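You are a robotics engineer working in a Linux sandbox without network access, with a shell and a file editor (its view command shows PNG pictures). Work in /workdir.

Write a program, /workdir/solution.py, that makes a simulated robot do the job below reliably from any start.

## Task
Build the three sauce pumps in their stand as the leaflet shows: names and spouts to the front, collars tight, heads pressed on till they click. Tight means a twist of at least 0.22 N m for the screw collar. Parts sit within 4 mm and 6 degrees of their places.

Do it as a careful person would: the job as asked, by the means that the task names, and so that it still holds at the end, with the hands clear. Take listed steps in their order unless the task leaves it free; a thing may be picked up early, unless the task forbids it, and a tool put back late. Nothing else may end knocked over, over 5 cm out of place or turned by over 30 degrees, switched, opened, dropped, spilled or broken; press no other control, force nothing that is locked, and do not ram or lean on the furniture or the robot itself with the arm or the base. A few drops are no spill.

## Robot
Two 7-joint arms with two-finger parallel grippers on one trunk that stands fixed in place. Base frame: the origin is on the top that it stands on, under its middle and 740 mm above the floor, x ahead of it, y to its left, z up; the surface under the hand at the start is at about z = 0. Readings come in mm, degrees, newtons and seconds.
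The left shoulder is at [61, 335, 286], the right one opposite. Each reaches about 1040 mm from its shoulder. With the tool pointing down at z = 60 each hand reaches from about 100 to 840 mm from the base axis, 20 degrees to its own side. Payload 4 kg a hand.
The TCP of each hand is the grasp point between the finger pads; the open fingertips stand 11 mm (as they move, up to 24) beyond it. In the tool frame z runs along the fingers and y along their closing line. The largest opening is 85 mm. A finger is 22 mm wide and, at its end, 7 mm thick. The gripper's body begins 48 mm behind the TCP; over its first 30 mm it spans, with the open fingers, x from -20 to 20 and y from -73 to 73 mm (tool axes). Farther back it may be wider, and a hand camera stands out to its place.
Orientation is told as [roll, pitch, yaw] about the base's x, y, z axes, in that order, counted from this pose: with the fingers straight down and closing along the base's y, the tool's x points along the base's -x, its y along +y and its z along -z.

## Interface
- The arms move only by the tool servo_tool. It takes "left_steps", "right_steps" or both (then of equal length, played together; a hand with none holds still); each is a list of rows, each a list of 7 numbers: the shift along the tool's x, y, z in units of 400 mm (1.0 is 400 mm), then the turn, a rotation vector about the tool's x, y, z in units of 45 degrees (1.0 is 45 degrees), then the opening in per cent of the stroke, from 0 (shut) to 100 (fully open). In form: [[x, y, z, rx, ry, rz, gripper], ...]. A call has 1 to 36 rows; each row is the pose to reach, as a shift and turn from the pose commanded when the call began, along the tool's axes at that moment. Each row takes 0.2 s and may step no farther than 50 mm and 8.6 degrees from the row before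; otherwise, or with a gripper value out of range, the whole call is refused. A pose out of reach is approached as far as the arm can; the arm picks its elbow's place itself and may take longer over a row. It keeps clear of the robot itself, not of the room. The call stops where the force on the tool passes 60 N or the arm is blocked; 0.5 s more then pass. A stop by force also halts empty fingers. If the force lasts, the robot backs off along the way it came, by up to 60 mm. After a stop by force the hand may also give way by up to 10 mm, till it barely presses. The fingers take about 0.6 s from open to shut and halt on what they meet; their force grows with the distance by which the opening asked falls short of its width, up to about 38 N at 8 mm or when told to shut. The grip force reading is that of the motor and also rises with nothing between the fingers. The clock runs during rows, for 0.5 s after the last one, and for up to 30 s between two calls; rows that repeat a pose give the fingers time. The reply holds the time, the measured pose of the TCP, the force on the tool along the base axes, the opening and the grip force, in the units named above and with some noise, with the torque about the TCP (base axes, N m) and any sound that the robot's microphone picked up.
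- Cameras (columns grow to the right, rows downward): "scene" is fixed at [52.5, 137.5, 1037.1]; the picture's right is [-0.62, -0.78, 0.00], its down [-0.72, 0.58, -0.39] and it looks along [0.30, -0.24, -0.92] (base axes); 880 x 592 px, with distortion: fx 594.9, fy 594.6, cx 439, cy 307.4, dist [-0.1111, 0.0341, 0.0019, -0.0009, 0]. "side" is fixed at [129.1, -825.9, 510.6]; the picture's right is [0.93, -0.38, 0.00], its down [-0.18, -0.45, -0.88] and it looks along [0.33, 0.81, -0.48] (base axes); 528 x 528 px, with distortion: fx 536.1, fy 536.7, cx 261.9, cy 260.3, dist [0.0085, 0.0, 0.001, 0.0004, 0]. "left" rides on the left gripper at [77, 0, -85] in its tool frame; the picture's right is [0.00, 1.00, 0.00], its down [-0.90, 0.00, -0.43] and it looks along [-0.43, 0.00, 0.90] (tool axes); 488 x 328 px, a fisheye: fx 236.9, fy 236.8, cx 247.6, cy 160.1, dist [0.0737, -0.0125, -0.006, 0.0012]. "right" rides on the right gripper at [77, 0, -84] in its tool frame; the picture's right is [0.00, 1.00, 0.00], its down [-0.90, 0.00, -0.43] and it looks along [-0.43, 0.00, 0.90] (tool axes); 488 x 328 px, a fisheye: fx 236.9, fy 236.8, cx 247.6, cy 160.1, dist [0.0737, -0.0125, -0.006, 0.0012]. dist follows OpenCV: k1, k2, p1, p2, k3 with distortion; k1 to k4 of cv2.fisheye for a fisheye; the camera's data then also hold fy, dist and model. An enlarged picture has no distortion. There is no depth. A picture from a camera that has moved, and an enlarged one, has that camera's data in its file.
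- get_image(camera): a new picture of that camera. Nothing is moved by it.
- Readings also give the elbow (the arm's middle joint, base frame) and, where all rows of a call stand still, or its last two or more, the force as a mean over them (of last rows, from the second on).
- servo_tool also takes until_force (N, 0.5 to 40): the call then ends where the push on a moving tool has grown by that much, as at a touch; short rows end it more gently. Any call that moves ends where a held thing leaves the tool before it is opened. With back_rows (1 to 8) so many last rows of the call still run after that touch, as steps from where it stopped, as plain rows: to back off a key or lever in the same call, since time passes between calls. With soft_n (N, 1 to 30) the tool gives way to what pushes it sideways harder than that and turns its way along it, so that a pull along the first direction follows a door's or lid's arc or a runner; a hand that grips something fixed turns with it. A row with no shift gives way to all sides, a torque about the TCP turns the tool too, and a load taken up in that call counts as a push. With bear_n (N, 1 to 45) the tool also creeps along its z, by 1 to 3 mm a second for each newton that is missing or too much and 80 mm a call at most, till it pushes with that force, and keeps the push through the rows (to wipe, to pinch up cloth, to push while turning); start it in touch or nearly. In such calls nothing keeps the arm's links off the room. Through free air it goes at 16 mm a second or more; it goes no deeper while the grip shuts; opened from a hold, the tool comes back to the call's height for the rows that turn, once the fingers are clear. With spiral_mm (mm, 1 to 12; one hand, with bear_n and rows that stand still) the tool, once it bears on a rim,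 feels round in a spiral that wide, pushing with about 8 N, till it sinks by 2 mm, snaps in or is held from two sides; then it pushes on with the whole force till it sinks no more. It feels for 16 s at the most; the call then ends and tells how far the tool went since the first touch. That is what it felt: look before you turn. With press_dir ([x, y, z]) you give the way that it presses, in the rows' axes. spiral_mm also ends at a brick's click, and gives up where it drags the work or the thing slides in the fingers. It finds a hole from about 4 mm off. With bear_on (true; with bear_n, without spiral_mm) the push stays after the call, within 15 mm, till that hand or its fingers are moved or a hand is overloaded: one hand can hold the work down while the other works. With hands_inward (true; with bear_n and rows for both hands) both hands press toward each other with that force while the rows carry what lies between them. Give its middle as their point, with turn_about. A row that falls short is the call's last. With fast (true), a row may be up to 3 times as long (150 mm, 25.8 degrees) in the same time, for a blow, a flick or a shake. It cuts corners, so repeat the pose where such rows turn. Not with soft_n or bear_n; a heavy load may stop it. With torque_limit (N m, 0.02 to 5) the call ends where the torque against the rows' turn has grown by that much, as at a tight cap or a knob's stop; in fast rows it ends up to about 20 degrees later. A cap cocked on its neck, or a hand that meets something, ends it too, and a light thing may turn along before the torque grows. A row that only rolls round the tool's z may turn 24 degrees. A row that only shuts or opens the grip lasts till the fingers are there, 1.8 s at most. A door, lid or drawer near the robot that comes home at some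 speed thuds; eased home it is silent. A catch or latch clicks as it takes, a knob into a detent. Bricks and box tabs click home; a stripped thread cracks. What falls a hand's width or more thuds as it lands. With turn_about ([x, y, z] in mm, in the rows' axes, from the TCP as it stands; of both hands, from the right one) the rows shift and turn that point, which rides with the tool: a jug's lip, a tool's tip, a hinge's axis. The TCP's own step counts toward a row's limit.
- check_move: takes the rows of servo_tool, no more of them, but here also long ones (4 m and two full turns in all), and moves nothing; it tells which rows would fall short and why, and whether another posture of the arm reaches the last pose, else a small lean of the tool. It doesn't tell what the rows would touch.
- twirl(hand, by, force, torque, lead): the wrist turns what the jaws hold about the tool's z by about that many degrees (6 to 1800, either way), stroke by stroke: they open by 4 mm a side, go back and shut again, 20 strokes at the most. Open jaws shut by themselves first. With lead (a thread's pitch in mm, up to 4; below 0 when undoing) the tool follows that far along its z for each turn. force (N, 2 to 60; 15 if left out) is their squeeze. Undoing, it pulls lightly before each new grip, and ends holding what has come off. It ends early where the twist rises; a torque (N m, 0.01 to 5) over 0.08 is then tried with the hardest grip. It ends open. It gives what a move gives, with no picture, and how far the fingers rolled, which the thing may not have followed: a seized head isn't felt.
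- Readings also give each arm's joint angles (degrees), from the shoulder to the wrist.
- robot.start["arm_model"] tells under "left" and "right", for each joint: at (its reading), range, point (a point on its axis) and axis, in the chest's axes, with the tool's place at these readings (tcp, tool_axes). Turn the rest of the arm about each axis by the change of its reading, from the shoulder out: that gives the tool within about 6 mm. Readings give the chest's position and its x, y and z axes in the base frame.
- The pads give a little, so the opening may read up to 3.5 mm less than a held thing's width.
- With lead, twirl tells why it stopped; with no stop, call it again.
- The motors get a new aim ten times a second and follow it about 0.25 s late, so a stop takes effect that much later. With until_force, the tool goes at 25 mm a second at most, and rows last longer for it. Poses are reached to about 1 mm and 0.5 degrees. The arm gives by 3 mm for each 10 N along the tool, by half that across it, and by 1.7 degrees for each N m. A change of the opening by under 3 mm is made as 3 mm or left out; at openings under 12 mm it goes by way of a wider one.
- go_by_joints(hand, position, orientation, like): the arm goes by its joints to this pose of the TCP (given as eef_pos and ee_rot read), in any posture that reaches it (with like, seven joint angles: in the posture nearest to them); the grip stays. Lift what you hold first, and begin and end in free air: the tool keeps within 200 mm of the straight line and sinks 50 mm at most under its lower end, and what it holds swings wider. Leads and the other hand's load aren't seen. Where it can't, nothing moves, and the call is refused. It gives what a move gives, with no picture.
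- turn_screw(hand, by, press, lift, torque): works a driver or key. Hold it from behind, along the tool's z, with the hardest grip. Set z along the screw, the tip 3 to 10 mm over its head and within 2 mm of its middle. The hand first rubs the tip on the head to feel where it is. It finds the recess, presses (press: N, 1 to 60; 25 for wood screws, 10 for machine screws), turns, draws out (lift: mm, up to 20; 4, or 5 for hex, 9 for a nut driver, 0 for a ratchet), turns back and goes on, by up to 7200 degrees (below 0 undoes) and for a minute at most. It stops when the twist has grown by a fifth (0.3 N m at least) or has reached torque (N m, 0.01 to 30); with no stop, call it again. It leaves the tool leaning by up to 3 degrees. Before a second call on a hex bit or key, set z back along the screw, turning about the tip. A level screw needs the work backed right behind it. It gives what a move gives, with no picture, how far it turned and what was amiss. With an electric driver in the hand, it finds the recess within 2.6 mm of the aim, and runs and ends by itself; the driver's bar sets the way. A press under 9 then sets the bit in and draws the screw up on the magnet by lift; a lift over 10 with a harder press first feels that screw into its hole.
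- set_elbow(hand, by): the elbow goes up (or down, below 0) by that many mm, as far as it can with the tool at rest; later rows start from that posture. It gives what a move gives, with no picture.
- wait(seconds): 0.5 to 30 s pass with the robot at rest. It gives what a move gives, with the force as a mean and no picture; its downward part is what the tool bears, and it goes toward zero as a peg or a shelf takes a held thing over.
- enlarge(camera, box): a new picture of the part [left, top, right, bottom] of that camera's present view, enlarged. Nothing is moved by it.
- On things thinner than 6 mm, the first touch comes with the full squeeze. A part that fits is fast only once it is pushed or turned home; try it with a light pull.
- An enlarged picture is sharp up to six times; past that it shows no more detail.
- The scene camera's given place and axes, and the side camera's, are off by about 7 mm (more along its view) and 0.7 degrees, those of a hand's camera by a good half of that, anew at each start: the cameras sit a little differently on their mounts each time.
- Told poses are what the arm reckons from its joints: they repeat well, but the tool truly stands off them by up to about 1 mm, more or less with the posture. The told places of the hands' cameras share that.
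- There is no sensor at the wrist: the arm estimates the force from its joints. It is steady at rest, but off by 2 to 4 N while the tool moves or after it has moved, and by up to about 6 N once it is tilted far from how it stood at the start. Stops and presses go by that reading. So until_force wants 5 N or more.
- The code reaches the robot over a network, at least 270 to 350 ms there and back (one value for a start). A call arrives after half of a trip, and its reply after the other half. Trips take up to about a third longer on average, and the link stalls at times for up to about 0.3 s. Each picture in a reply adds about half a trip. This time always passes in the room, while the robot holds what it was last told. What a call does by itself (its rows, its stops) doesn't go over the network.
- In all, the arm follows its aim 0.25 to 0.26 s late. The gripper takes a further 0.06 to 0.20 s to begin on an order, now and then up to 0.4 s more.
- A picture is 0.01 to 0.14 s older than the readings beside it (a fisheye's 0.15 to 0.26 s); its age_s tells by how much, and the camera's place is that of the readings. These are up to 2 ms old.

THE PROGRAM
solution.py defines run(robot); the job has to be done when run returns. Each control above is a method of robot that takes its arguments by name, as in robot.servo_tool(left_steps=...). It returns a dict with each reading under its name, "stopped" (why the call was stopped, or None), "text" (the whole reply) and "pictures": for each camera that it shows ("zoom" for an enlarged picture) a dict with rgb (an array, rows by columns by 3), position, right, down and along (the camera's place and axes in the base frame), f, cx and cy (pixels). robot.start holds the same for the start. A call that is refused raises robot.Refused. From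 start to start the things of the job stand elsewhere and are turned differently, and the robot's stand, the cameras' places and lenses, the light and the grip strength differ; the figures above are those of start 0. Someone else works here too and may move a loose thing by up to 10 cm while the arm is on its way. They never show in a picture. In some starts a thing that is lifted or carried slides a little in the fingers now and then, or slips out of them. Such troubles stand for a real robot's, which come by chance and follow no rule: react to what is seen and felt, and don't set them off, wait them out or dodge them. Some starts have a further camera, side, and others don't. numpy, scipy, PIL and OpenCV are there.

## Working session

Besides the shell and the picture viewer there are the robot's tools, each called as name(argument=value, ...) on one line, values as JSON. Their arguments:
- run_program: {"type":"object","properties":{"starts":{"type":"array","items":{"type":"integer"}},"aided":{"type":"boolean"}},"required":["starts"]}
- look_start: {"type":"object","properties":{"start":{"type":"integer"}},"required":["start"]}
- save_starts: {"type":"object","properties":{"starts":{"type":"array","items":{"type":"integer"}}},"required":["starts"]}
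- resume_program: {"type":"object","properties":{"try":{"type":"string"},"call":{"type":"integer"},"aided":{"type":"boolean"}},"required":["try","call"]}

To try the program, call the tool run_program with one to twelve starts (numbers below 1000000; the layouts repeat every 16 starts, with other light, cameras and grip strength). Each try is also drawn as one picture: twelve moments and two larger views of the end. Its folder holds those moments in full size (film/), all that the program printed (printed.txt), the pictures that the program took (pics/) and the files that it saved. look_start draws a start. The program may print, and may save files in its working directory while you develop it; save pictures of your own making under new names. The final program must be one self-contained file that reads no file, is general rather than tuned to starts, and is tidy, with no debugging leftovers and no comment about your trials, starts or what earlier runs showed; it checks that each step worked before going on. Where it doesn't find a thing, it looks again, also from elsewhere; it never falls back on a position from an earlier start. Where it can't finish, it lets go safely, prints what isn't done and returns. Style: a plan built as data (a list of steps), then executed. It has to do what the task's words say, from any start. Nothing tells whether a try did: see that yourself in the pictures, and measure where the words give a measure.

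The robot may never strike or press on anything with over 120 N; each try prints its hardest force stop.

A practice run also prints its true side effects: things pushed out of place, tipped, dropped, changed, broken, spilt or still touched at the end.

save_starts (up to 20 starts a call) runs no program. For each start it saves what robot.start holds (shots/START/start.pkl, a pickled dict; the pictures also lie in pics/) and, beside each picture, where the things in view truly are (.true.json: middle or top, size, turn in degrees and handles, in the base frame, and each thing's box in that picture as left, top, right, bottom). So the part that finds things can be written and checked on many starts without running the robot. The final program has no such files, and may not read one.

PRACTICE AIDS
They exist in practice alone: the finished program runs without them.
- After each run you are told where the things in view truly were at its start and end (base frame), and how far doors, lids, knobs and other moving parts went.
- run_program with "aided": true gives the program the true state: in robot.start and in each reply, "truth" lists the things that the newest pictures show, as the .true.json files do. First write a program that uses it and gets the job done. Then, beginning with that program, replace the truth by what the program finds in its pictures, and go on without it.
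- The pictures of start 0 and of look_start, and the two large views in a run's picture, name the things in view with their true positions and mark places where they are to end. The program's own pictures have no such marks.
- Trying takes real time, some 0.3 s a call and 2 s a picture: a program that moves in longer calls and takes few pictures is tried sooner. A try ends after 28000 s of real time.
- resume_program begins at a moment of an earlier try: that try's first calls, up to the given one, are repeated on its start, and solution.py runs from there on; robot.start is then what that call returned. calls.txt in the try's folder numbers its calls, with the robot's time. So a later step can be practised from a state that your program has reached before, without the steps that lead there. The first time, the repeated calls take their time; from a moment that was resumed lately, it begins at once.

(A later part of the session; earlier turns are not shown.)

```bash
cd /workdir; cat dev/src/h_job.py
```

```text
# ------------------------------------------------------------------------------- the plan

@dataclass(frozen=True)
class Step:
    """One part of the leaflet: what it is, where it goes in the stand, and how it's made fast."""
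    kind: str
    name: str
    pump: str
    place: tuple
    fastening: str = ""

    def __str__(self):
        return f"{self.pump} {self.kind}"


PUMPS = (("steak", -PITCH), ("chili", 0.0), ("mustard", PITCH))
LAYERS = (("crock", ""), ("barrel", ""), ("collar", "screw"), ("plunger", "push"), ("head", "push"))
PLAN = [*(Step(kind, sauce if kind == "crock" else kind, sauce, (POCKET_X, y, HOLDS[kind].seat), fastening)
          for kind, fastening in LAYERS for sauce, y in PUMPS),
        Step("pan", "pan", "drip", (RECESS_X, 0.0, RECESS_FLOOR))]

# How each kind of part can lie on the table, and how a head is let go so that it tips over toward its foot.
RESTS = {"crock": (frame(), frame(z=28, pitch=90)),
         "barrel": (frame(), frame(z=3.9, pitch=78.2)),
         "collar": (frame(), frame(z=17, pitch=180), frame(z=23.6, pitch=90)),
         "plunger": (frame(), frame(z=6, pitch=90)),
         "head": (frame(), frame(z=13, roll=90) @ frame(yaw=-9), frame(z=13, roll=-90) @ frame(yaw=9),
                  frame(z=21, pitch=3.5, roll=180)),
         "pan": (frame(),)}
TIPPED = {"head": (*(frame(z=19.5, roll=roll) @ frame(z=-13.8) for roll in both_ways(35, 125)),
                   *(frame(z=13, roll=90 * sign) @ frame(yaw=60 * sign) for sign in (1, -1)))}

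# How a part can shift between the pads: degrees of freedom, slides, swings, and by how much its fit must be better.
SLIPS = (((1, 2, 5), (0,), (0,), 0),
         ((0, 1, 2, 5), (0, -4, 4, -8, 8), (0,), 0.12),
         ((0, 1, 2, 4), (0, -6, 6), (0, -13, 13), 0.2))

GUIDES = {"barrel": "crock", "collar": "barrel", "plunger": "barrel", "head": "plunger"}
TIGHT_TORQUE, THREAD_PITCH = 0.3, 3.0
ASIDE, HEIGHT, ANGLE = 3.8, 2.8, 5.0  # how far a part may be from its seat
ATTEMPTS, SEEN, FAINTLY_SEEN = 8, 0.4, 0.32
PARKING = {"left": 42, "right": -45}
SURVEY = {"left": (-50, -20, 10), "right": (-75, -45, -15, 15, 45, 75)}
ORBIT = ((55, 150, 100), (100, 200, 130), (150, 150, -10), (-150, 220, 30), (-100, 150, 110), (-55, 220, 40))


# ------------------------------------------------------------------------------ the bench

class Bench:
    """The arms and what is known of the table: finding things and getting about."""

    def __init__(self, robot):
        self.arms = [Arm(robot, side) for side in ("left", "right")]
        self.kit, self.worktop = [], np.empty((0, 3))

    @property
    def stand(self):
        return self.kit[0]

    def room(self, *without):
        away = [*without, *(arm.load for arm in self.arms)]
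        return Room([part for part in self.kit if part not in away], self.worktop)

    def park(self, arm):
        goal = around(arm.side, PARKING[arm.side], 420, 320)
        if norm((arm.pose - goal)[:3, 3]) > 20:
            arm.travel(goal, self.room())

    def go(self, arm, goal):
        for other in self.arms:
            if other is not arm:
                self.park(other)
        arm.travel(goal, self.room())

    def vantages(self, arm, poses):
        """Those of some tool poses that are clear and easy to take, with their costs; earlier ones cost less."""
        room, body = self.room(), arm.body
        costs = [strain(arm.side, pose, body, room) + 4 * rank if room.gap(moved(pose, body)) >= 8 else np.inf
                 for rank, pose in enumerate(poses)]
        return [(cost, arm, pose) for cost, pose in zip(costs, poses) if cost < 65]

    def take(self, vantages):
        """Goes to the best of some vantages that can be reached; returns the arm that did, if any."""
        for _, arm, pose in sorted(vantages, key=lambda vantage: vantage[0])[:3]:
            with suppress(Blocked):
                self.go(arm, pose)
                return arm
        return None

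    def hover(self, spot, heights, turns, back=0.0):
        """Takes an open hand over a spot, or as near to it as is easy; returns the arm that got there, if any."""
        arm = min(self.arms, key=lambda arm: norm(spot[:2] - SHOULDER[arm.side][:2]))
        arm.opening = STROKE
        for shift in (0, 70, -70, 140):
            bearing, radius = polar(arm.side, frame(spot[0] + shift, spot[1]) @ DOWN)[:2]
            poses = [around(arm.side, bearing, np.clip(radius, 290, 600), height, turn) @ frame(back)
                     for height in heights for turn in turns]
            if self.take(self.vantages(arm, poses)):
                return arm
        return None

    def peek(self, arm, tool, height):
        """Goes over a tool pose, set back so that the camera looks straight at what lies under it."""
        room = self.room()
        poses = [raised(tool, height) @ frame(height * max(-tool[2, 0], 0) - back) for back in (60, 45, 25, 0)]
        poses = [raised(pose, max(room.lift(moved(pose, arm.body)), 0)) for pose in poses]
        if not self.take(self.vantages(arm, poses)):
            self.go(arm, poses[-1])

    def confront(self, arm, pose):
        """Goes where the camera looks at a thing from its front; tells whether it got there."""
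        poses = [pose @ frame(yaw=skew) @ frame(out, 0, height, 180) @ DOWN
                 for out, height in ((70, 110), (30, 120), (60, 180), (-5, 140)) for skew in (0, 30, -30)]
        return self.take(self.vantages(arm, poses)) is not None

    def scan(self, radius=420):
        """Views of the whole table from high above."""
        views = []
        for arm in self.arms:
            for bearing in SURVEY[arm.side]:
                with suppress(Blocked):
                    self.go(arm, around(arm.side, bearing, radius, 320))
                    views += [arm.picture([30, 0, 260, 230]), arm.picture([228, 0, 458, 230])]
        return views

    def orbit(self, arm, centre):
        """Views of one spot from all round it."""
        bearing, views = polar(arm.side, frame(*centre) @ DOWN)[0], []
        for turn, height, back in ORBIT:
            poses = [frame(*centre, height + extra, bearing + turn) @ frame(-back) @ DOWN for extra in (0, 40, 80)]
            if self.take(self.vantages(arm, poses)):
                views += [arm.look(moved(frame(*centre), rod(radius, 0, 20).cloud(30))) for radius in (150, 55)]
        return views

    def survey(self):
        """Finds the kit, and on the way how each camera sits on its hand."""
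        for arm in self.arms:
            arm.straighten()
        for radius in (420, 340, 500):
            scanned = self.scan(radius)
            stand = find_stand(scanned)
            if stand.score > 0.22:
                break
        else:
            raise Setback("the stand is nowhere to be seen")
        self.kit, views = [stand, find_leaflet(stand, scanned)], []
        for arm in sorted(self.arms, key=lambda arm: norm(SHOULDER[arm.side] - stand.pose[:3, 3])):
            spoke = stand.pose[:2, 3] - [20, 0] - SHOULDER[arm.side][:2]
            centre = SHOULDER[arm.side][:2] + spoke * min(1, 540 / norm(spoke))
            close = self.orbit(arm, centre)
            marks = sorted((part for part in self.kit if part.kind not in ("leaflet", "plunger")),
                           key=lambda part: norm(part.pose[:2, 3] - centre))
            calibrate(arm.mount, marks[:3], close)
            views += close + [view for view in scanned if view.mount is arm.mount]
            self.kit = find_kit(stand, views)
            fit([part for part in self.kit if part.kind not in ("leaflet", "plunger")],
                [view for view in views if view.mount is arm.mount], self.kit[1:2], (2, 1.5, 1), mount=arm.mount)
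            fit(self.kit[:1] + self.kit[2:], views, self.kit[1:2], (2, 1.5, 1))
        self.worktop = np.vstack([part.cloud(100) for part in self.kit])

    def refit(self, part, views, spread=3.0, doubt=0.11):
        """Corrects a part's pose from close views; tells whether they show it. A tilt must fit better by doubt."""
        found = best_fit(part, views, self.kit, [start for pose in look_alikes(part) for start in near(pose, spread)])
        if part.kind in ROUND:
            found = best_fit(part, views, self.kit, [found.pose, *all_near(part.pose, 3.6)], reaches=(1.5, 1, 1))
        if len(views) > 1:
            overlap = lambda copy: sum(copy.share_in(other) for other in self.kit if other is not part)
            fits_in = lambda copy: overlap(copy) < 2 * overlap(part) + 0.2
            higher = best_fit(part, views, self.kit, [raised(found.pose, z) for z in (0, 4, -4)], fits_in,
                              freedom=UPRIGHT)
            askew = best_fit(part, views, self.kit, tilted(found.pose), fits_in,
                             freedom=FREE, reaches=(6, 4, 2.5, 1.5, 1, 1))
            found = max((found, 0), (higher, 0.05), (askew, doubt), key=lambda pair: pair[0].score - pair[1])[0]
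        seen = found.score > (FAINTLY_SEEN if is_faint(part) else SEEN)
        if seen:
            part.pose, part.score = found.pose, found.score
        return seen

    def lose(self, part, reason):
        part.score, part.misses = 0, (*part.misses, part.pose)
        raise Setback(reason)

    def seek(self, part, *places):
        """Finds a lost part, which may also be at one of some places."""
        last, doubtful = part.pose, (*places, *part.misses)
        for finds in self.sightings(part, places):
            finds.sort(key=lambda found: 0.25 * sum(norm((found.pose - pose)[:3, 3]) < 8 for pose in doubtful)
                       - found.score)
            for found in finds[:4]:
                part.pose = found.pose
                views = self.close_views(part)
                self.refit(part, views, 5)
                rolled = find_rolled(part, views, self.kit, self.room(part))
                if rolled.score > max(part.score, SEEN) + 0.05:
                    part.pose, part.score = rolled.pose, rolled.score
                if part.score:
                    return
            part.pose = last
        raise Setback("it is nowhere to be seen")

    def sightings(self, part, places):
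        """What may be a lost part: first round its last place, then on the stand, then on the whole table."""
        known, room = [other for other in self.kit if other is not part], self.room(part)
        rests = RESTS[part.kind] + (frame(z=RACKED),) * (part.kind == "plunger")

        def lying(centre, half, rests):
            sweep = Sweep(views, centre, half, STOCK[part.kind].cell)
            return [found for found in find(part.kind, sweep, known, rests) if found.name == part.name]

        views = self.overview(part.pose[:2, 3])
        yield [*find_at(part, views, known, [part.pose, *places]), *lying(part.pose[:2, 3], 170, rests),
               *find_fallen(part, views, known, room)]
        views += self.overview(self.stand.pose[:2, 3])
        ledges = [raised(rest, level) for level in LEDGES for rest in RESTS[part.kind]]
        yield [found for found in lying(self.stand.pose[:2, 3], 160, ledges) if room.bears(found)]
        views += self.scan(460)
        yield lying(self.stand.pose[:2, 3], 540, rests)

    def close_views(self, part):
        """Views of a part from two sides."""
        middle = part.cloud(100).mean(0)
        arms = (self.hover(middle, middle[2] + np.array([100, 150, 220]), turns, 45)
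                for turns in ((50, 20, -60), (130, 160, 90)))
        return [arm.look(part.cloud(100)) for arm in arms if arm]

    def neighbours(self, part, reach):
        """The other parts that lie loose on the table within some reach of a part."""
        return [other for other in self.kit
                if other is not part and other.kind in HOLDS and other.cloud(8)[:, 2].min() < 3.5
                and norm(other.cloud(8)[:, None, :2] - part.cloud(8)[:, :2], axis=2).min() < reach]

    def take_stock(self, part):
        """Looks whether the parts round one still lie as they did; tells whether any was found elsewhere."""
        strays = [other for other in self.neighbours(part, 130) if not self.refit(other, self.close_views(other), 5)]
        for other in strays:
            other.score = 0
            with suppress(Setback):
                self.seek(other)
        return any(other.score for other in strays)

    def seek_stand(self):
        """Finds the stand anew, and with it what has been built in it."""
        views = self.overview(self.stand.pose[:2, 3])
        built = [part for part in self.kit[1:] if part.kind in HOLDS and part.pose[2, 3] > 4
                 and norm((part.pose - self.stand.pose)[:2, 3]) < 110]
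        starts = [self.stand.pose, find_stand(views, self.stand.pose[:2, 3], 280).pose]
        found = best_fit(self.stand, views, [], starts, reaches=(6, 4, 2, 1.5, 1))
        for part in [*built, self.stand]:
            part.pose = found.pose @ inv(self.stand.pose) @ part.pose
        self.stand.score = found.score

    def overview(self, spot):
        """Views of a spot and its surroundings from three sides."""
        arms = (self.hover(spot, (230, 320), (turn,)) for turn in (50, 130, -90))
        return [arm.picture(box) for arm in arms if arm for box in ([40, 0, 280, 240], [208, 0, 448, 240])]

    def find_name(self, crock):
        """Looks at a crock's faces and turns its frame so that x points out of the one with the name."""
        arms = sorted(self.arms, key=lambda arm: abs(norm(crock.pose[:2, 3] - SHOULDER[arm.side][:2]) - 430))
        strokes = np.full(4, np.nan)
        for arm in arms:
            arm.opening = STROKE
            faces = {quarter: crock.pose @ frame(yaw=90 * quarter) for quarter in np.flatnonzero(np.isnan(strokes))}
            for quarter in sorted(faces, key=lambda q: polar(arm.side, faces[q] @ frame(70, 0, 100, 180) @ DOWN)[5]):
                if self.confront(arm, faces[quarter]):
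                    view = arm.look(crock.cloud(100))
                    if not self.refit(crock, [view]):
                        self.lose(crock, "it is not where it was")
                    strokes[quarter] = lettering(crock.pose @ frame(yaw=90 * quarter), view, self.kit)
            seen = np.sort(strokes[~np.isnan(strokes)])
            if len(seen) > 1 and seen[-1] > max(2 * seen[-2], 0.13):
                crock.pose = crock.pose @ frame(yaw=90 * np.nanargmax(strokes))
                return True
        return False


# -------------------------------------------------------------------------------- the job

@dataclass(frozen=True, eq=False)
class Way:
    """A way to carry a part: with which arm, gripped how, and to which pose."""
    cost: float
    arm: Arm
    width: float
    opening: float
    grasp: np.ndarray
    goal: np.ndarray


class Job(Bench):
    """Carries out the plan."""

    def __init__(self, robot):
        super().__init__(robot)
        self.parts, self.named, self.fast, self.tried = {}, set(), set(), []

    def persist(self, title, action, *arguments):
< truncated lines 300-404 >
...nd(place)
        return places

    def carry(self, part, way):
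        self.pick(part, way)
        self.put_down(way.arm, way.goal)

    def make_room(self):
        """Moves the heads that the growing pumps would hem in to open table, while that is easy."""
        poses, later = {part: part.pose for part in self.kit}, {}
        for step in PLAN:
            part = self.part_for(step)
            if step.kind == "head" and part.score:
                later[part] = self.outlook(part, part.pose, lambda part: alike("head", self.seat(step)))
            part.pose = self.seat(step)
        for part in self.kit:
            part.pose = poses.get(part, self.stand.pose)
        for part in later:
            if later[part] > 15 + self.outlook(part, part.pose, self.upright_places):
                self.persist("moving a head aside", self.move_aside, part)

    def upright_places(self, part):
        return self.free_places(part, [frame()])

    def move_aside(self, part):
        self.let_go()
        if part.score == 0:
            self.seek(part)
        self.carry(part, self.handy_way(part, self.upright_places))

    def stand_up(self, part):
        """Sets a part that has fallen over on its foot again."""
        if lean_of(part.pose) > 8:
            self.carry(part, self.handy_way(part, self.upright_places))

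    def handy_way(self, part, goals_of):
        """The best way to one of a part's goals; if there is none, it is freed or laid down anew till there is."""
        for _ in range(6):
            way = self.passable(part, self.ways(part, goals_of(part)))
            if way:
                return way
            self.worktop = np.vstack([self.worktop, part.cloud(100)])  # where it lies is known ground
            tipped = [pose for pose in TIPPED.get(part.kind, ()) if lean_of(pose) < lean_of(part.pose) - 30]
            places = self.free_places(part, [*RESTS[part.kind], *tipped])
            ways = self.ways(part, places, *(hold for kind, hold in MAKESHIFTS if kind == part.kind))
            distinct = {id(way.goal): way for way in reversed(ways)}.values()
            ways = sorted(distinct, key=lambda way: way.cost + self.outlook(part, way.goal, goals_of))
            way = self.passable(part, ways)
            if way:
                self.carry(part, way)
            elif not (self.take_stock(part) or self.clear_round(part)):
                self.nudge(part)
            if part.score == 0:
                self.seek(part)
        raise Setback("it does not come to lie handily")

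    def clear_round(self, part):
        """Carries off a part that crowds this one; tells whether there was one."""
        for other in self.neighbours(part, 25):
            way = self.passable(other, self.ways(other, self.free_places(other, RESTS[other.kind])))
            if way:
                self.carry(other, way)
                return True
        return False

    def nudge(self, part):
        """Slides a part that no hand can grip toward open table, with the shut fingertips."""
        before, after, part.score = self.room(), self.room(part), 0
        options = [(cost, arm, start, end) for arm in self.arms
                   for cost, start, end in pushes(arm.side, part, before, after) if cost < np.inf]
        if not options:
            raise Setback("no hand can take it as it lies")
        _, arm, start, end = min(options, key=lambda option: option[0])
        arm.open(0)
        self.go(arm, raised(start, 45))
        arm.align(start, 20)
        if arm.lower(start) < 2.5:
            arm.line(end, 5, until_force=10)
            part.pose = frame(*(arm.pose - start)[:2, 3]) @ part.pose
        arm.shift([0, 0, 50])
        arm.opening = STROKE

    def outlook(self, part, pose, goals_of):
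        """The cost of carrying a part to one of its goals from another pose."""
        here, part.pose = part.pose, pose
        ways = self.ways(part, goals_of(part))
        part.pose = here
        return ways[0].cost if ways else 1000 + 5 * lean_of(pose)

    def pick(self, part, way):
        arm, grasp, before = way.arm, way.grasp, part.pose
        self.tried.append((arm, part.pose @ grasp))
        arm.opening = way.opening
        self.peek(arm, part.pose @ grasp, 60)
        views = [arm.look(part.cloud(100))]
        seen = self.refit(part, views, 5)
        if seen:
            arm.travel(raised(part.pose @ grasp, 45), self.room(part))
            views.append(arm.look(part.cloud(100)))
        if not (seen and self.refit(part, views)):
            self.tried.pop()
            self.lose(part, "it is not where it was")
        if norm(motion_of(inv(before) @ part.pose)) > 9:
            self.tried.pop()
            raise Setback("it lies otherwise than it seemed")
        tool, part.tone = part.pose @ grasp, tint(part, views, self.kit)
        arm.align(tool, 16)
        if arm.lower(tool) < 2.5:
            arm.open(0)
            if max(way.width - 3.5, 1) < arm.width < way.width + 3.5:
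                error = (inv(tool) @ arm.pose)[:3, 3]
                arm.load, arm.grasp = part, grasp @ frame(error[0], 0, error[2])
                part.pose = arm.pose @ inv(arm.grasp)
                return self.draw_out(arm)
            arm.open(way.opening)
        arm.shift([0, 0, 50])
        self.take_stock(part)
        raise Setback("the fingers did not close on it")

    # Setting down

    def set_in(self, step, arm, turn):
        hold, guide = HOLDS[step.kind], self.guide(step)
        tool = lambda back=0.0: self.seat(step) @ frame(back) @ turn @ arm.grasp
        left = lambda: (arm.pose - tool())[2, 3]
        for trial in range(3):
            self.peek(arm, tool(hold.run_up), hold.entry + 20)
            view = arm.look(guide.cloud(100))
            if not self.refit(guide, [view], 2) and view.shows(guide.cloud(6), [arm.load]).mean() > 0.2:
                self.stand.score = 0
                raise Setback(f"the {guide.kind} is not where it was")
            arm.travel(raised(tool(hold.run_up), hold.entry + 24), self.room())
            self.mend_grasp(arm, 0.4 if trial else 1)
            arm.align(tool(), hold.entry + 2)
            arm.lower(tool(), 3)
            if step.fastening == "push" and left() < hold.entry + 3:
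                self.start_push(step, arm, tool())
            elif left() > hold.snag and not self.mend_grasp(arm):
                arm.feel_round()
            if left() < hold.loose:
                return self.release(arm, raised(self.seat(step) @ turn, max(left(), 0)))
            print(f"{step}: it stops {left():.0f} mm over its seat")
            arm.shift([0, 0, hold.entry + 20 - left()])
            self.draw_out(arm)
        raise Setback("it does not go in")

    def draw_out(self, arm):
        """Takes a held pan that lies under the spouts out to the front, where it can be lifted."""
        hold, points = HOLDS[arm.load.kind], moved(inv(self.stand.pose @ frame(RECESS_X)), arm.load.cloud(100))
        if hold.run_up and (np.abs(points.mean(0)[:2]) < (45, 230)).all():
            arm.shift([0, 0, max(hold.seat + hold.entry + 16 - points[:, 2].min(), 0)])
            arm.shift(self.stand.pose[:3, 0] * max(hold.run_up - 18 - points[:, 0].min(), 0))

    def start_push(self, step, arm, tool):
        """Presses a held part in. If it gives no way to a light push, it may stand on the rim."""
        left, clicked = arm.press(tool, 24)
        if not clicked and left > HOLDS[step.kind].perch:
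            arm.feel_round()
        if not clicked and left > 1.5:
            clicked = arm.press(tool, 45)[1]
        if clicked:
            self.fast.add(step)

    def mend_grasp(self, arm, caution=1.0):
        """Looks whether the load has sunk, slid or swung between the pads, and allows for that."""
        part, closing = arm.load, arm.pose[:3, 1]
        pads = frame(*moved(arm.pose, np.array([0, 0, fingertip(arm.width) - 8])),
                     yaw=np.degrees(np.arctan2(-closing[0], closing[1])))
        corners = part.cloud(100)
        view = arm.look(np.vstack([corners, corners - [0, 0, SLIDE]]))
        best, deepest = replace(part, score=-1), int(corners[:, 2].max() - pads[2, 3]) + 10
        for freedom, slides, swings, doubt in SLIPS:
            starts = [pads @ frame(slide, 0, -sink, pitch=swing) @ inv(pads) @ part.pose
                      for sink, slide, swing in itertools.product(range(0, deepest, 3), slides, swings)]
            found = best_fit(part, [view], [], starts, freedom=freedom, axes=pads, reaches=(3, 2, 1.5, 1, 1),
                             allowed=lambda copy: (copy.cloud(100) - corners).mean(0)[2] < 6)
            best = max(best, replace(found, score=found.score - doubt), key=lambda copy: copy.score)
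        slid = norm(best.cloud(100) - corners, axis=1).max() > caution * HOLDS[part.kind].blur
        if slid:
            part.pose, arm.grasp = best.pose, inv(best.pose) @ arm.pose
        return slid

    def put_down(self, arm, goal):
        self.go(arm, raised(goal @ arm.grasp, SLIDE + 14))
        self.mend_grasp(arm)
        arm.align(goal @ arm.grasp, 6)
        arm.lower(goal @ arm.grasp, 2)
        part = arm.load
        self.release(arm, goal)
        if abs(arm.pose[2, 1]) > 0.5:
            arm.line(arm.pose @ frame(z=-25))
        if abs(arm.pose[2, 1]) > 0.5 or (part.kind in TIPPED and lean_of(goal) > 8):
            part.score = 0
        arm.shift([0, 0, 45])

    def release(self, arm, resting):
        arm.load.pose, arm.load = resting, None
        arm.open(arm.width + 9)

    def let_go(self):
        """Sets what a hand still holds down on the table."""
        for arm in (arm for arm in self.arms if arm.load is not None):
            room, hand = self.room(), cloud_of(gripper(round(arm.width + 8)), 10)
            places = sorted(self.free_places(arm.load, RESTS[arm.load.kind]), key=lambda goal: (
                strain(arm.side, goal @ arm.grasp, hand, room) + lean_of(goal)
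                + arm.distance(goal @ arm.grasp) / 20))
            for goal in places[:12:3]:
                with suppress(Blocked):
                    self.put_down(arm, goal)
                    break
            else:
                raise Setback("there is no way to put it down")

    # Making fast

    def upright_tool(self, step, height, opening, turns=ALL_ROUND):
        """An arm and its tool pose straight over a step's seat, as near as may be to how it stands."""
        room, hand, ways = self.room(self.parts[step]), cloud_of(gripper(round(opening)), 10), []
        for arm, turn in itertools.product(self.arms, turns):
            tool = self.seat(step) @ frame(z=height, yaw=turn) @ DOWN
            change = motion_of(inv(arm.pose) @ tool)
            ways.append((strain(arm.side, tool, hand, room, 30) + norm(change[:3]) / 20 + norm(change[3:]) / 10,
                         arm, tool))
        cost, arm, tool = min(ways, key=lambda way: way[0])
        if cost == np.inf:
            raise Setback("no hand can get at it")
        return arm, tool

    def screw(self, step):
        hold, collar = HOLDS["collar"], self.parts[step]
        arm, tool = self.upright_tool(step, hold.lowest + fingertip(hold.width), hold.width + 12)
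        tool = raised(tool, np.clip(self.misfit(step)[1], 0, hold.perch))
        arm.opening = hold.width + 12
        if arm.distance(tool) > 12:
            self.go(arm, raised(tool, 40))
        arm.line(tool, 5, until_force=8)
        arm.line(tool)
        for _ in range(3):
            stopped = arm.call("twirl", hand=arm.side, by=900, force=20, torque=TIGHT_TORQUE, lead=THREAD_PITCH)
            arm.opening = arm.width
            if stopped:
                break
        collar.pose = self.seat(step)
        if "torque" not in (stopped or ""):
            raise Setback(f"it does not come tight: {stopped}")

    def push(self, step):
        """Presses a part home with the shut fingertips."""
        hold = HOLDS[step.kind]
        arm, tool = self.upright_tool(step, hold.height + fingertip(0), 0)
        self.go(arm, raised(tool, hold.perch + 18))
        arm.open(0)
        arm.align(tool, hold.perch + 4)
        arm.lower(tool, 3)
        left = arm.press(tool, 50)[0]
        arm.shift([0, 0, 25])
        arm.opening = STROKE / 2
        self.parts[step].pose[2, 3] = step.place[2] + max(left, 0)
        if left > 2:
            raise Setback(f"it stays {left:.0f} mm from home")

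    def true_up(self, step):
        """Grips a head as it sits on its pump, and turns it till it is upright with its spout to the front."""
        hold, head, seat = HOLDS["head"], self.parts[step], self.seat(step)
        height, opening, askew = hold.lowest + fingertip(hold.width), hold.width + 12, yaw_of(inv(seat) @ head.pose)
        arm, tool = self.upright_tool(step, height, opening, (askew, askew + 180))
        grasp, arm.opening = inv(seat @ frame(yaw=askew)) @ tool, opening
        self.go(arm, raised(head.pose @ grasp, 30))
        arm.align(head.pose @ grasp, 4)
        arm.lower(head.pose @ grasp)
        arm.open(0)
        head.pose = frame(*head.pose[:3, 3], yaw_of(seat))
        arm.line(head.pose @ grasp)
        arm.open(opening)

    # Checking

    def measure(self, step):
        """Looks at a part from two places; returns its misfit. The pan's height shows only from the front."""
        part = self.parts[step]
        arm, tool = self.upright_tool(step, max(HOLDS[step.kind].height, 150 * (step.kind == "pan")) + 40, 60)
        if step.kind != "pan" or not self.confront(arm, self.seat(step)):
            self.go(arm, tool)
        views = [arm.look(part.cloud(100))]
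        self.peek(arm, tool, 20)
        views.append(arm.look(part.cloud(100)))
        seen = self.refit(part, views, doubt=0) if step.kind == "head" else self.refit(part, views)
        if not seen or (step.kind == "pan" and tint(part, views)[0] > STOCK["pan"].light[1]):
            self.lose(part, "it is not seen in its place")
        return self.misfit(step)

    def check(self, step):
        aside, height, angle = self.measure(step)
        for _ in range(2):
            if step.kind == "head" and self.is_in(step) and height < HEIGHT and angle > 3:
                self.true_up(step)
                aside, height, angle = self.measure(step)
        if height > HEIGHT:
            self.fast.discard(step)
        if aside > ASIDE or abs(height) > HEIGHT or angle > ANGLE:
            raise Setback(f"it sits {aside:.0f} mm aside, {height:.0f} mm high and {angle:.0f} degrees off")

    def withdraw(self):
        self.let_go()
        for arm in self.arms:
            self.park(arm)


def run(robot):
    job, todo = Job(robot), list(PLAN)
    if job.persist("finding the kit", job.survey):
        job.make_room()
        while todo and job.persist(todo[0], job.attempt, todo[0]):
            todo.pop(0)
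    job.persist("clearing the hands", job.withdraw)
    print("Not done: " + ", ".join(map(str, todo)) if todo else "All three pumps are built.")
```

```bash
cd /workdir; cat dev/src/g_hold.py
```

```text
# -------------------------------------------------------------------------------- grasps

def both_ways(*angles):
    return tuple(dict.fromkeys(sign * angle for angle in angles for sign in (1, -1)))


ALL_ROUND = tuple(range(0, 360, 15))
LEANS = both_ways(0, 12, 24, 36, 45, 57, 78, 90, 123, 135)


@dataclass(frozen=True)
class Hold:
    """How a kind of part is gripped and set in.

    It is gripped at one of its points, at one of its turns, leans and rolls, with the fingertips
    at most one of its bites past that point. Within span of their middle, they stay at least lowest
    over its foot. Its foot ends at the height seat in the stand. Counted from there, it meets its
    hole's rim at entry, may halt at perch till it is made fast, is felt into its hole if it stops
    above snag, and may be let go below loose. It comes down run_up in front of its place. A shift
    in the fingers counts as seen if it exceeds blur.
    """
    height: float
    width: float
    points: tuple
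    lowest: float
    turns: tuple
    seat: float
    entry: float
    perch: float = 0.0
    snag: float = 3.5
    loose: float = 3.5
    run_up: float = 0.0
    blur: float = 2.5
    span: float = 11.0
    leans: tuple = LEANS
    rolls: tuple = (0,)
    bites: tuple = (16,)


HOLDS = {
    "crock": Hold(78, 56, ((0, 0, 50),), 34, (0, 90, 180, 270), seat=POCKET_FLOOR, entry=18),
    "barrel": Hold(90, 19.4, ((0, 0, 84),), 72.5, ALL_ROUND, seat=18, entry=68),
    "collar": Hold(17, 47, ((0, 0, 9),), 2.5, ALL_ROUND, seat=75.5, entry=19, perch=4.4, snag=8, loose=8),
    "plunger": Hold(50, 12, ((0, 0, 27),), 24.5, ALL_ROUND, seat=88, entry=20, perch=17.5, snag=19, loose=19, span=5),
    "head": Hold(21, 26, ((0, 0, 10), (5, 0, 10), (-5, 0, 10)), 3, (0, 180, -15, 15, 165, 195, -30, 30, 150, 210),
                 seat=130, entry=8, perch=7.3, snag=10.8, loose=10.8),
    "pan": Hold(18, 3, tuple(itertools.product((18.4, -18.4), (44, -44, 38, -38, 50, -50), (13,))), 8.7, (90, 270),
                seat=RECESS_FLOOR, entry=10, snag=1.5, loose=9, run_up=25, blur=12),
}


def makeshift(kind, width, points, leans, **others):
    """A hold that only serves to lay a fallen part down more handily."""
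    return kind, replace(HOLDS[kind], width=width, points=points, lowest=-99, leans=both_ways(*leans),
                         bites=(16, 8, 5.5, 3.5), **others)


MAKESHIFTS = (makeshift("barrel", 22, ((0, 0, 47),), (78, 90, 112, 135)),
              makeshift("barrel", 8, ((0, 0, 12),), (45, 57, 68, 78, 90, 112)),
              makeshift("collar", 47, ((0, 0, 9),), (0, 24, 90, 156, 180)),
              makeshift("plunger", 12, ((0, 0, 10), (0, 0, 22)), (57, 78, 90, 102, 123)),
              makeshift("plunger", 50, tuple(itertools.product(both_ways(0, 7), both_ways(0, 7), (25,))), (0,),
                        rolls=(90, -90)),
              makeshift("head", 26, ((0, 0, 10),), (0, 24, 156, 180)),
              makeshift("head", 21, ((0, 0, 10.5),), (0, 15), rolls=(90, -90)),
              makeshift("head", 7.5, ((26, 0, 13.8), (40, 0, 13.6)), (0, 20), turns=(0, 180), rolls=ALL_ROUND))


def grasps_of(part, hold):
    """Tool poses in the part's frame, each as deep as the part and the table allow, with a cost."""
    for point, turn, lean, roll in itertools.product(hold.points, hold.turns, hold.leans, hold.rolls):
        centred = frame(*point, turn, lean, roll) @ DOWN
        tool = part.pose @ centred
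        floors = [(tool, 2.2, 11), (centred, hold.lowest, hold.span)][:1 + (abs(lean) <= 90)]
        depth = min((pose[2, 3] - floor - span * abs(pose[2, 0])) / max(-pose[2, 2], 0.1)
                    for pose, floor, span in floors)
        if depth > -6 and tool[2, 2] < -0.5 and abs(tool[2, 1]) < 0.5:
            cost = (180 - lean_of(tool)) / 2 + 60 * abs(tool[2, 1]) + 2 * min(norm(point[:2]), 5)
            for bite in sorted({min(depth, bite) for bite in hold.bites}):
                yield centred @ frame(z=bite - fingertip(hold.width)), cost + min(depth, 16) - bite


def strain(side, tool, body, room, rise=0.0):
    """How awkward a tool pose is, for the arm and among the things; infinite if it can't be taken."""
    spare = ease(side, [tool, raised(tool, rise)]).min()
    if spare < 2:
        return np.inf
    points = moved(tool, body)
    gap, roll = room.gap(points), abs(posture(side, tool)[0, 6])
    return 60 / spare + 40 / gap + room.risk(points) / 4 + max(roll - 125, 0) / 3 if gap else np.inf


def transfers(side, part, hold, goals, room):
    """The ways to carry a part to one of some goals, as (cost, opening, grasp, goal)."""
    known = {}
    wide, narrow = ((hold.width + extra, np.vstack([cloud_of(gripper(round(hold.width + e)), 10) for e in (0, extra)]))
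                    for extra in (18, 9))
    for grasp, cost in grasps_of(part, hold):
        taking, opening = min((strain(side, part.pose @ grasp, hand, room, 70) + 3 * rank, opening)
                              for rank, (opening, hand) in enumerate((wide, narrow)))
        for goal in goals if taking < np.inf else ():
            tool = goal @ grasp
            key = (np.round(tool, 1) + 0).tobytes()
            if key not in known and tool[2, 2] < -0.5:
                known[key] = (strain(side, tool, narrow[1], room, hold.entry + 40)
                              + abs(posture(side, tool)[0, 6]) / 60)
            if known.get(key, np.inf) < np.inf:
                yield cost + taking + known[key], opening, grasp, goal


def pushes(side, part, before, after, length=60):
    """The ways to slide a part with the shut fingertips, as (cost, start, end), in the room with and without it."""
    points, hand = part.cloud(5), cloud_of(gripper(0), 10)
    base = points[points[:, 2] < points[:, 2].min() + 15]
    for heading in ALL_ROUND:
        track = frame(*base.mean(0)[:2], yaw=heading)
        behind = moved(inv(track), base)[:, 0].min() - 15
        space = [min(np.percentile(after.space(points + way * track[:3, 0]), 8), 40) for way in (length / 2, length)]
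        for offset, turn, lean in itertools.product(both_ways(0, 7), (0, 90, 180, 270), both_ways(0, 12, 25)):
            tools = [track @ frame(behind + way, offset, 3 + abs(lean) / 5, turn, lean) @ DOWN @ frame(z=-fingertip(0))
                     for way in np.linspace(0, length + 8, 4)]
            if all(space) and strain(side, tools[0], hand, before, 70) < np.inf:
                cost = max(strain(side, tool, hand, after, 70) for tool in tools)
                yield cost + 2 * abs(offset) - sum(space), tools[0], tools[-1]


def alike(kind, pose):
    """The poses in which a part looks the same as in this one."""
    period = 360 if kind == "crock" else SYMMETRY[kind] or 15
    return [pose @ frame(yaw=yaw) for yaw in range(0, 360, period)]
```

```bash
cd /workdir; sed -n 295,410p dev/src/h_job.py
```

```text
    def __init__(self, robot):
        super().__init__(robot)
        self.parts, self.named, self.fast, self.tried = {}, set(), set(), []

    def persist(self, title, action, *arguments):
        """Does something, with fresh attempts after setbacks; tells whether it is done."""
        self.tried = []
        for _ in range(ATTEMPTS):
            try:
                action(*arguments)
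                return True
            except Setback as setback:
                print(f"{title}: {setback}")
        return False

    def attempt(self, step):
        part = self.part_for(step)
        self.let_go()
        if self.stand.score == 0:
            self.seek_stand()
        if part.score == 0:
            self.seek(part, raised(self.seat(step), HOLDS[part.kind].perch))
            self.named.discard(part)
            self.fast.discard(step)
        if part.kind == "crock" and part not in self.named:
            self.stand_up(part)
            if not self.find_name(part):
                self.move_aside(part)
                raise Setback("its name can't be made out where it stood")
            self.named.add(part)
        if step not in self.fast and not self.is_in(step):
            way = self.handy_way(part, lambda part: alike(part.kind, self.seat(step)))
            self.pick(part, way)
            self.set_in(step, way.arm, inv(self.seat(step)) @ way.goal)
        if step.fastening and step not in self.fast:
            getattr(self, step.fastening)(step)
            self.fast.add(step)
        self.check(step)

    def part_for(self, step):
        if step not in self.parts:
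            spare = [part for part in self.kit if part.name == step.name and part not in self.parts.values()]
            if not spare:
                spare = [Part(step.kind, self.stand.pose.copy(), name=step.name)]
                self.kit += spare
            self.parts[step] = min(spare, key=lambda part: norm((part.pose - self.stand.pose)[:2, 3]))
        return self.parts[step]

    def guide(self, step):
        """The part that takes this step's part."""
        return next((part for other, part in self.parts.items()
                     if (other.pump, other.kind) == (step.pump, GUIDES.get(step.kind))), self.stand)

    def seat(self, step):
        """Where a step's part belongs: in the stand, on the axis of the part that takes it."""
        pose, guide = self.stand.pose @ frame(*step.place), self.guide(step)
        if guide is not self.stand:
            pose[:2, 3] = moved(guide.pose, np.array([0, 0, max(solid.z1 for solid in guide.solids)]))[:2]
        return pose

    def misfit(self, step):
        """How far a step's part is from its seat: sideways, in height, and by angle."""
        seats = alike(step.kind, self.seat(step)) + alike(step.kind, self.stand.pose @ frame(*step.place))
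        error = min((motion_of(inv(seat) @ self.parts[step].pose) for seat in seats), key=norm)
        return norm(error[:2]), error[2], norm(error[3:6 if SYMMETRY[step.kind] else 5])

    def is_in(self, step):
        aside, height, angle = self.misfit(step)
        straight = lean_of(self.parts[step].pose) < 10 if step.kind == "head" else angle < ANGLE
        return aside < ASIDE and height < HOLDS[step.kind].perch + HEIGHT and straight

    # Picking up

    def ways(self, part, goals, *makeshifts):
        """The ways to carry a part to one of some goals, the best first."""
        room, ways = self.room(part), []
        for arm, hold in itertools.product(self.arms, (HOLDS[part.kind], *makeshifts)):
            idle = norm((arm.pose - self.stand.pose)[:2, 3]) / 100
            for cost, opening, grasp, goal in transfers(arm.side, part, hold, goals, room):
                again = sum(other is arm and np.trace((part.pose @ grasp)[:3, :3].T @ tool[:3, :3]) > 2.6
                            for other, tool in self.tried)
                ways.append(Way(cost + idle + 25 * again, arm, hold.width, opening, grasp, goal))
        return sorted(ways, key=lambda way: way.cost)

    def passable(self, part, ways):
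        """The first of some ways on which the arm has room to carry the part, if there is one."""
        room = self.room(part)
        for way in ways[:30]:
            body = np.vstack([cloud_of(gripper(round(way.width)), 12),
                              moved(inv(way.grasp), cloud_of(part.solids, 12))])
            goal = raised(way.goal @ way.grasp, HOLDS[part.kind].entry + 24)
            if route(way.arm.side, part.pose @ way.grasp, goal, room, body, SLIDE, 0, CARRYING_STEP):
                return way
        return None

    def free_places(self, part, rests):
        """Poses for a part on open table, within easy reach of an arm."""
        room, places = self.room(part), []
        spots = np.array(list(itertools.product(range(180, 520, 20), range(-760, 400, 20))), float)
        reach = np.array([np.abs(norm(spots - SHOULDER[arm.side][:2], axis=1) - 420) for arm in self.arms])
        merit = (np.minimum(room.space(spots), 130) - 0.25 * reach.min(0)
                 - 0.05 * norm(spots - part.pose[:2, 3], axis=1))
        for _ in range(3):
            spot = spots[np.argmax(merit)]
            merit[norm(spots - spot, axis=1) < 80] = -np.inf
            for rest, yaw in itertools.product(rests, range(0, 360, 30)):
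                middle = replace(part, pose=rest).cloud(100).mean(0)
                place = frame(*spot, yaw=yaw) @ frame(*-middle[:2]) @ rest
                if room.gap(replace(part, pose=place).cloud(8) * [1, 1, 0] + [0, 0, 2]) >= 8:
                    places.append(place)
        return places

    def carry(self, part, way):
        self.pick(part, way)
        self.put_down(way.arm, way.goal)
```

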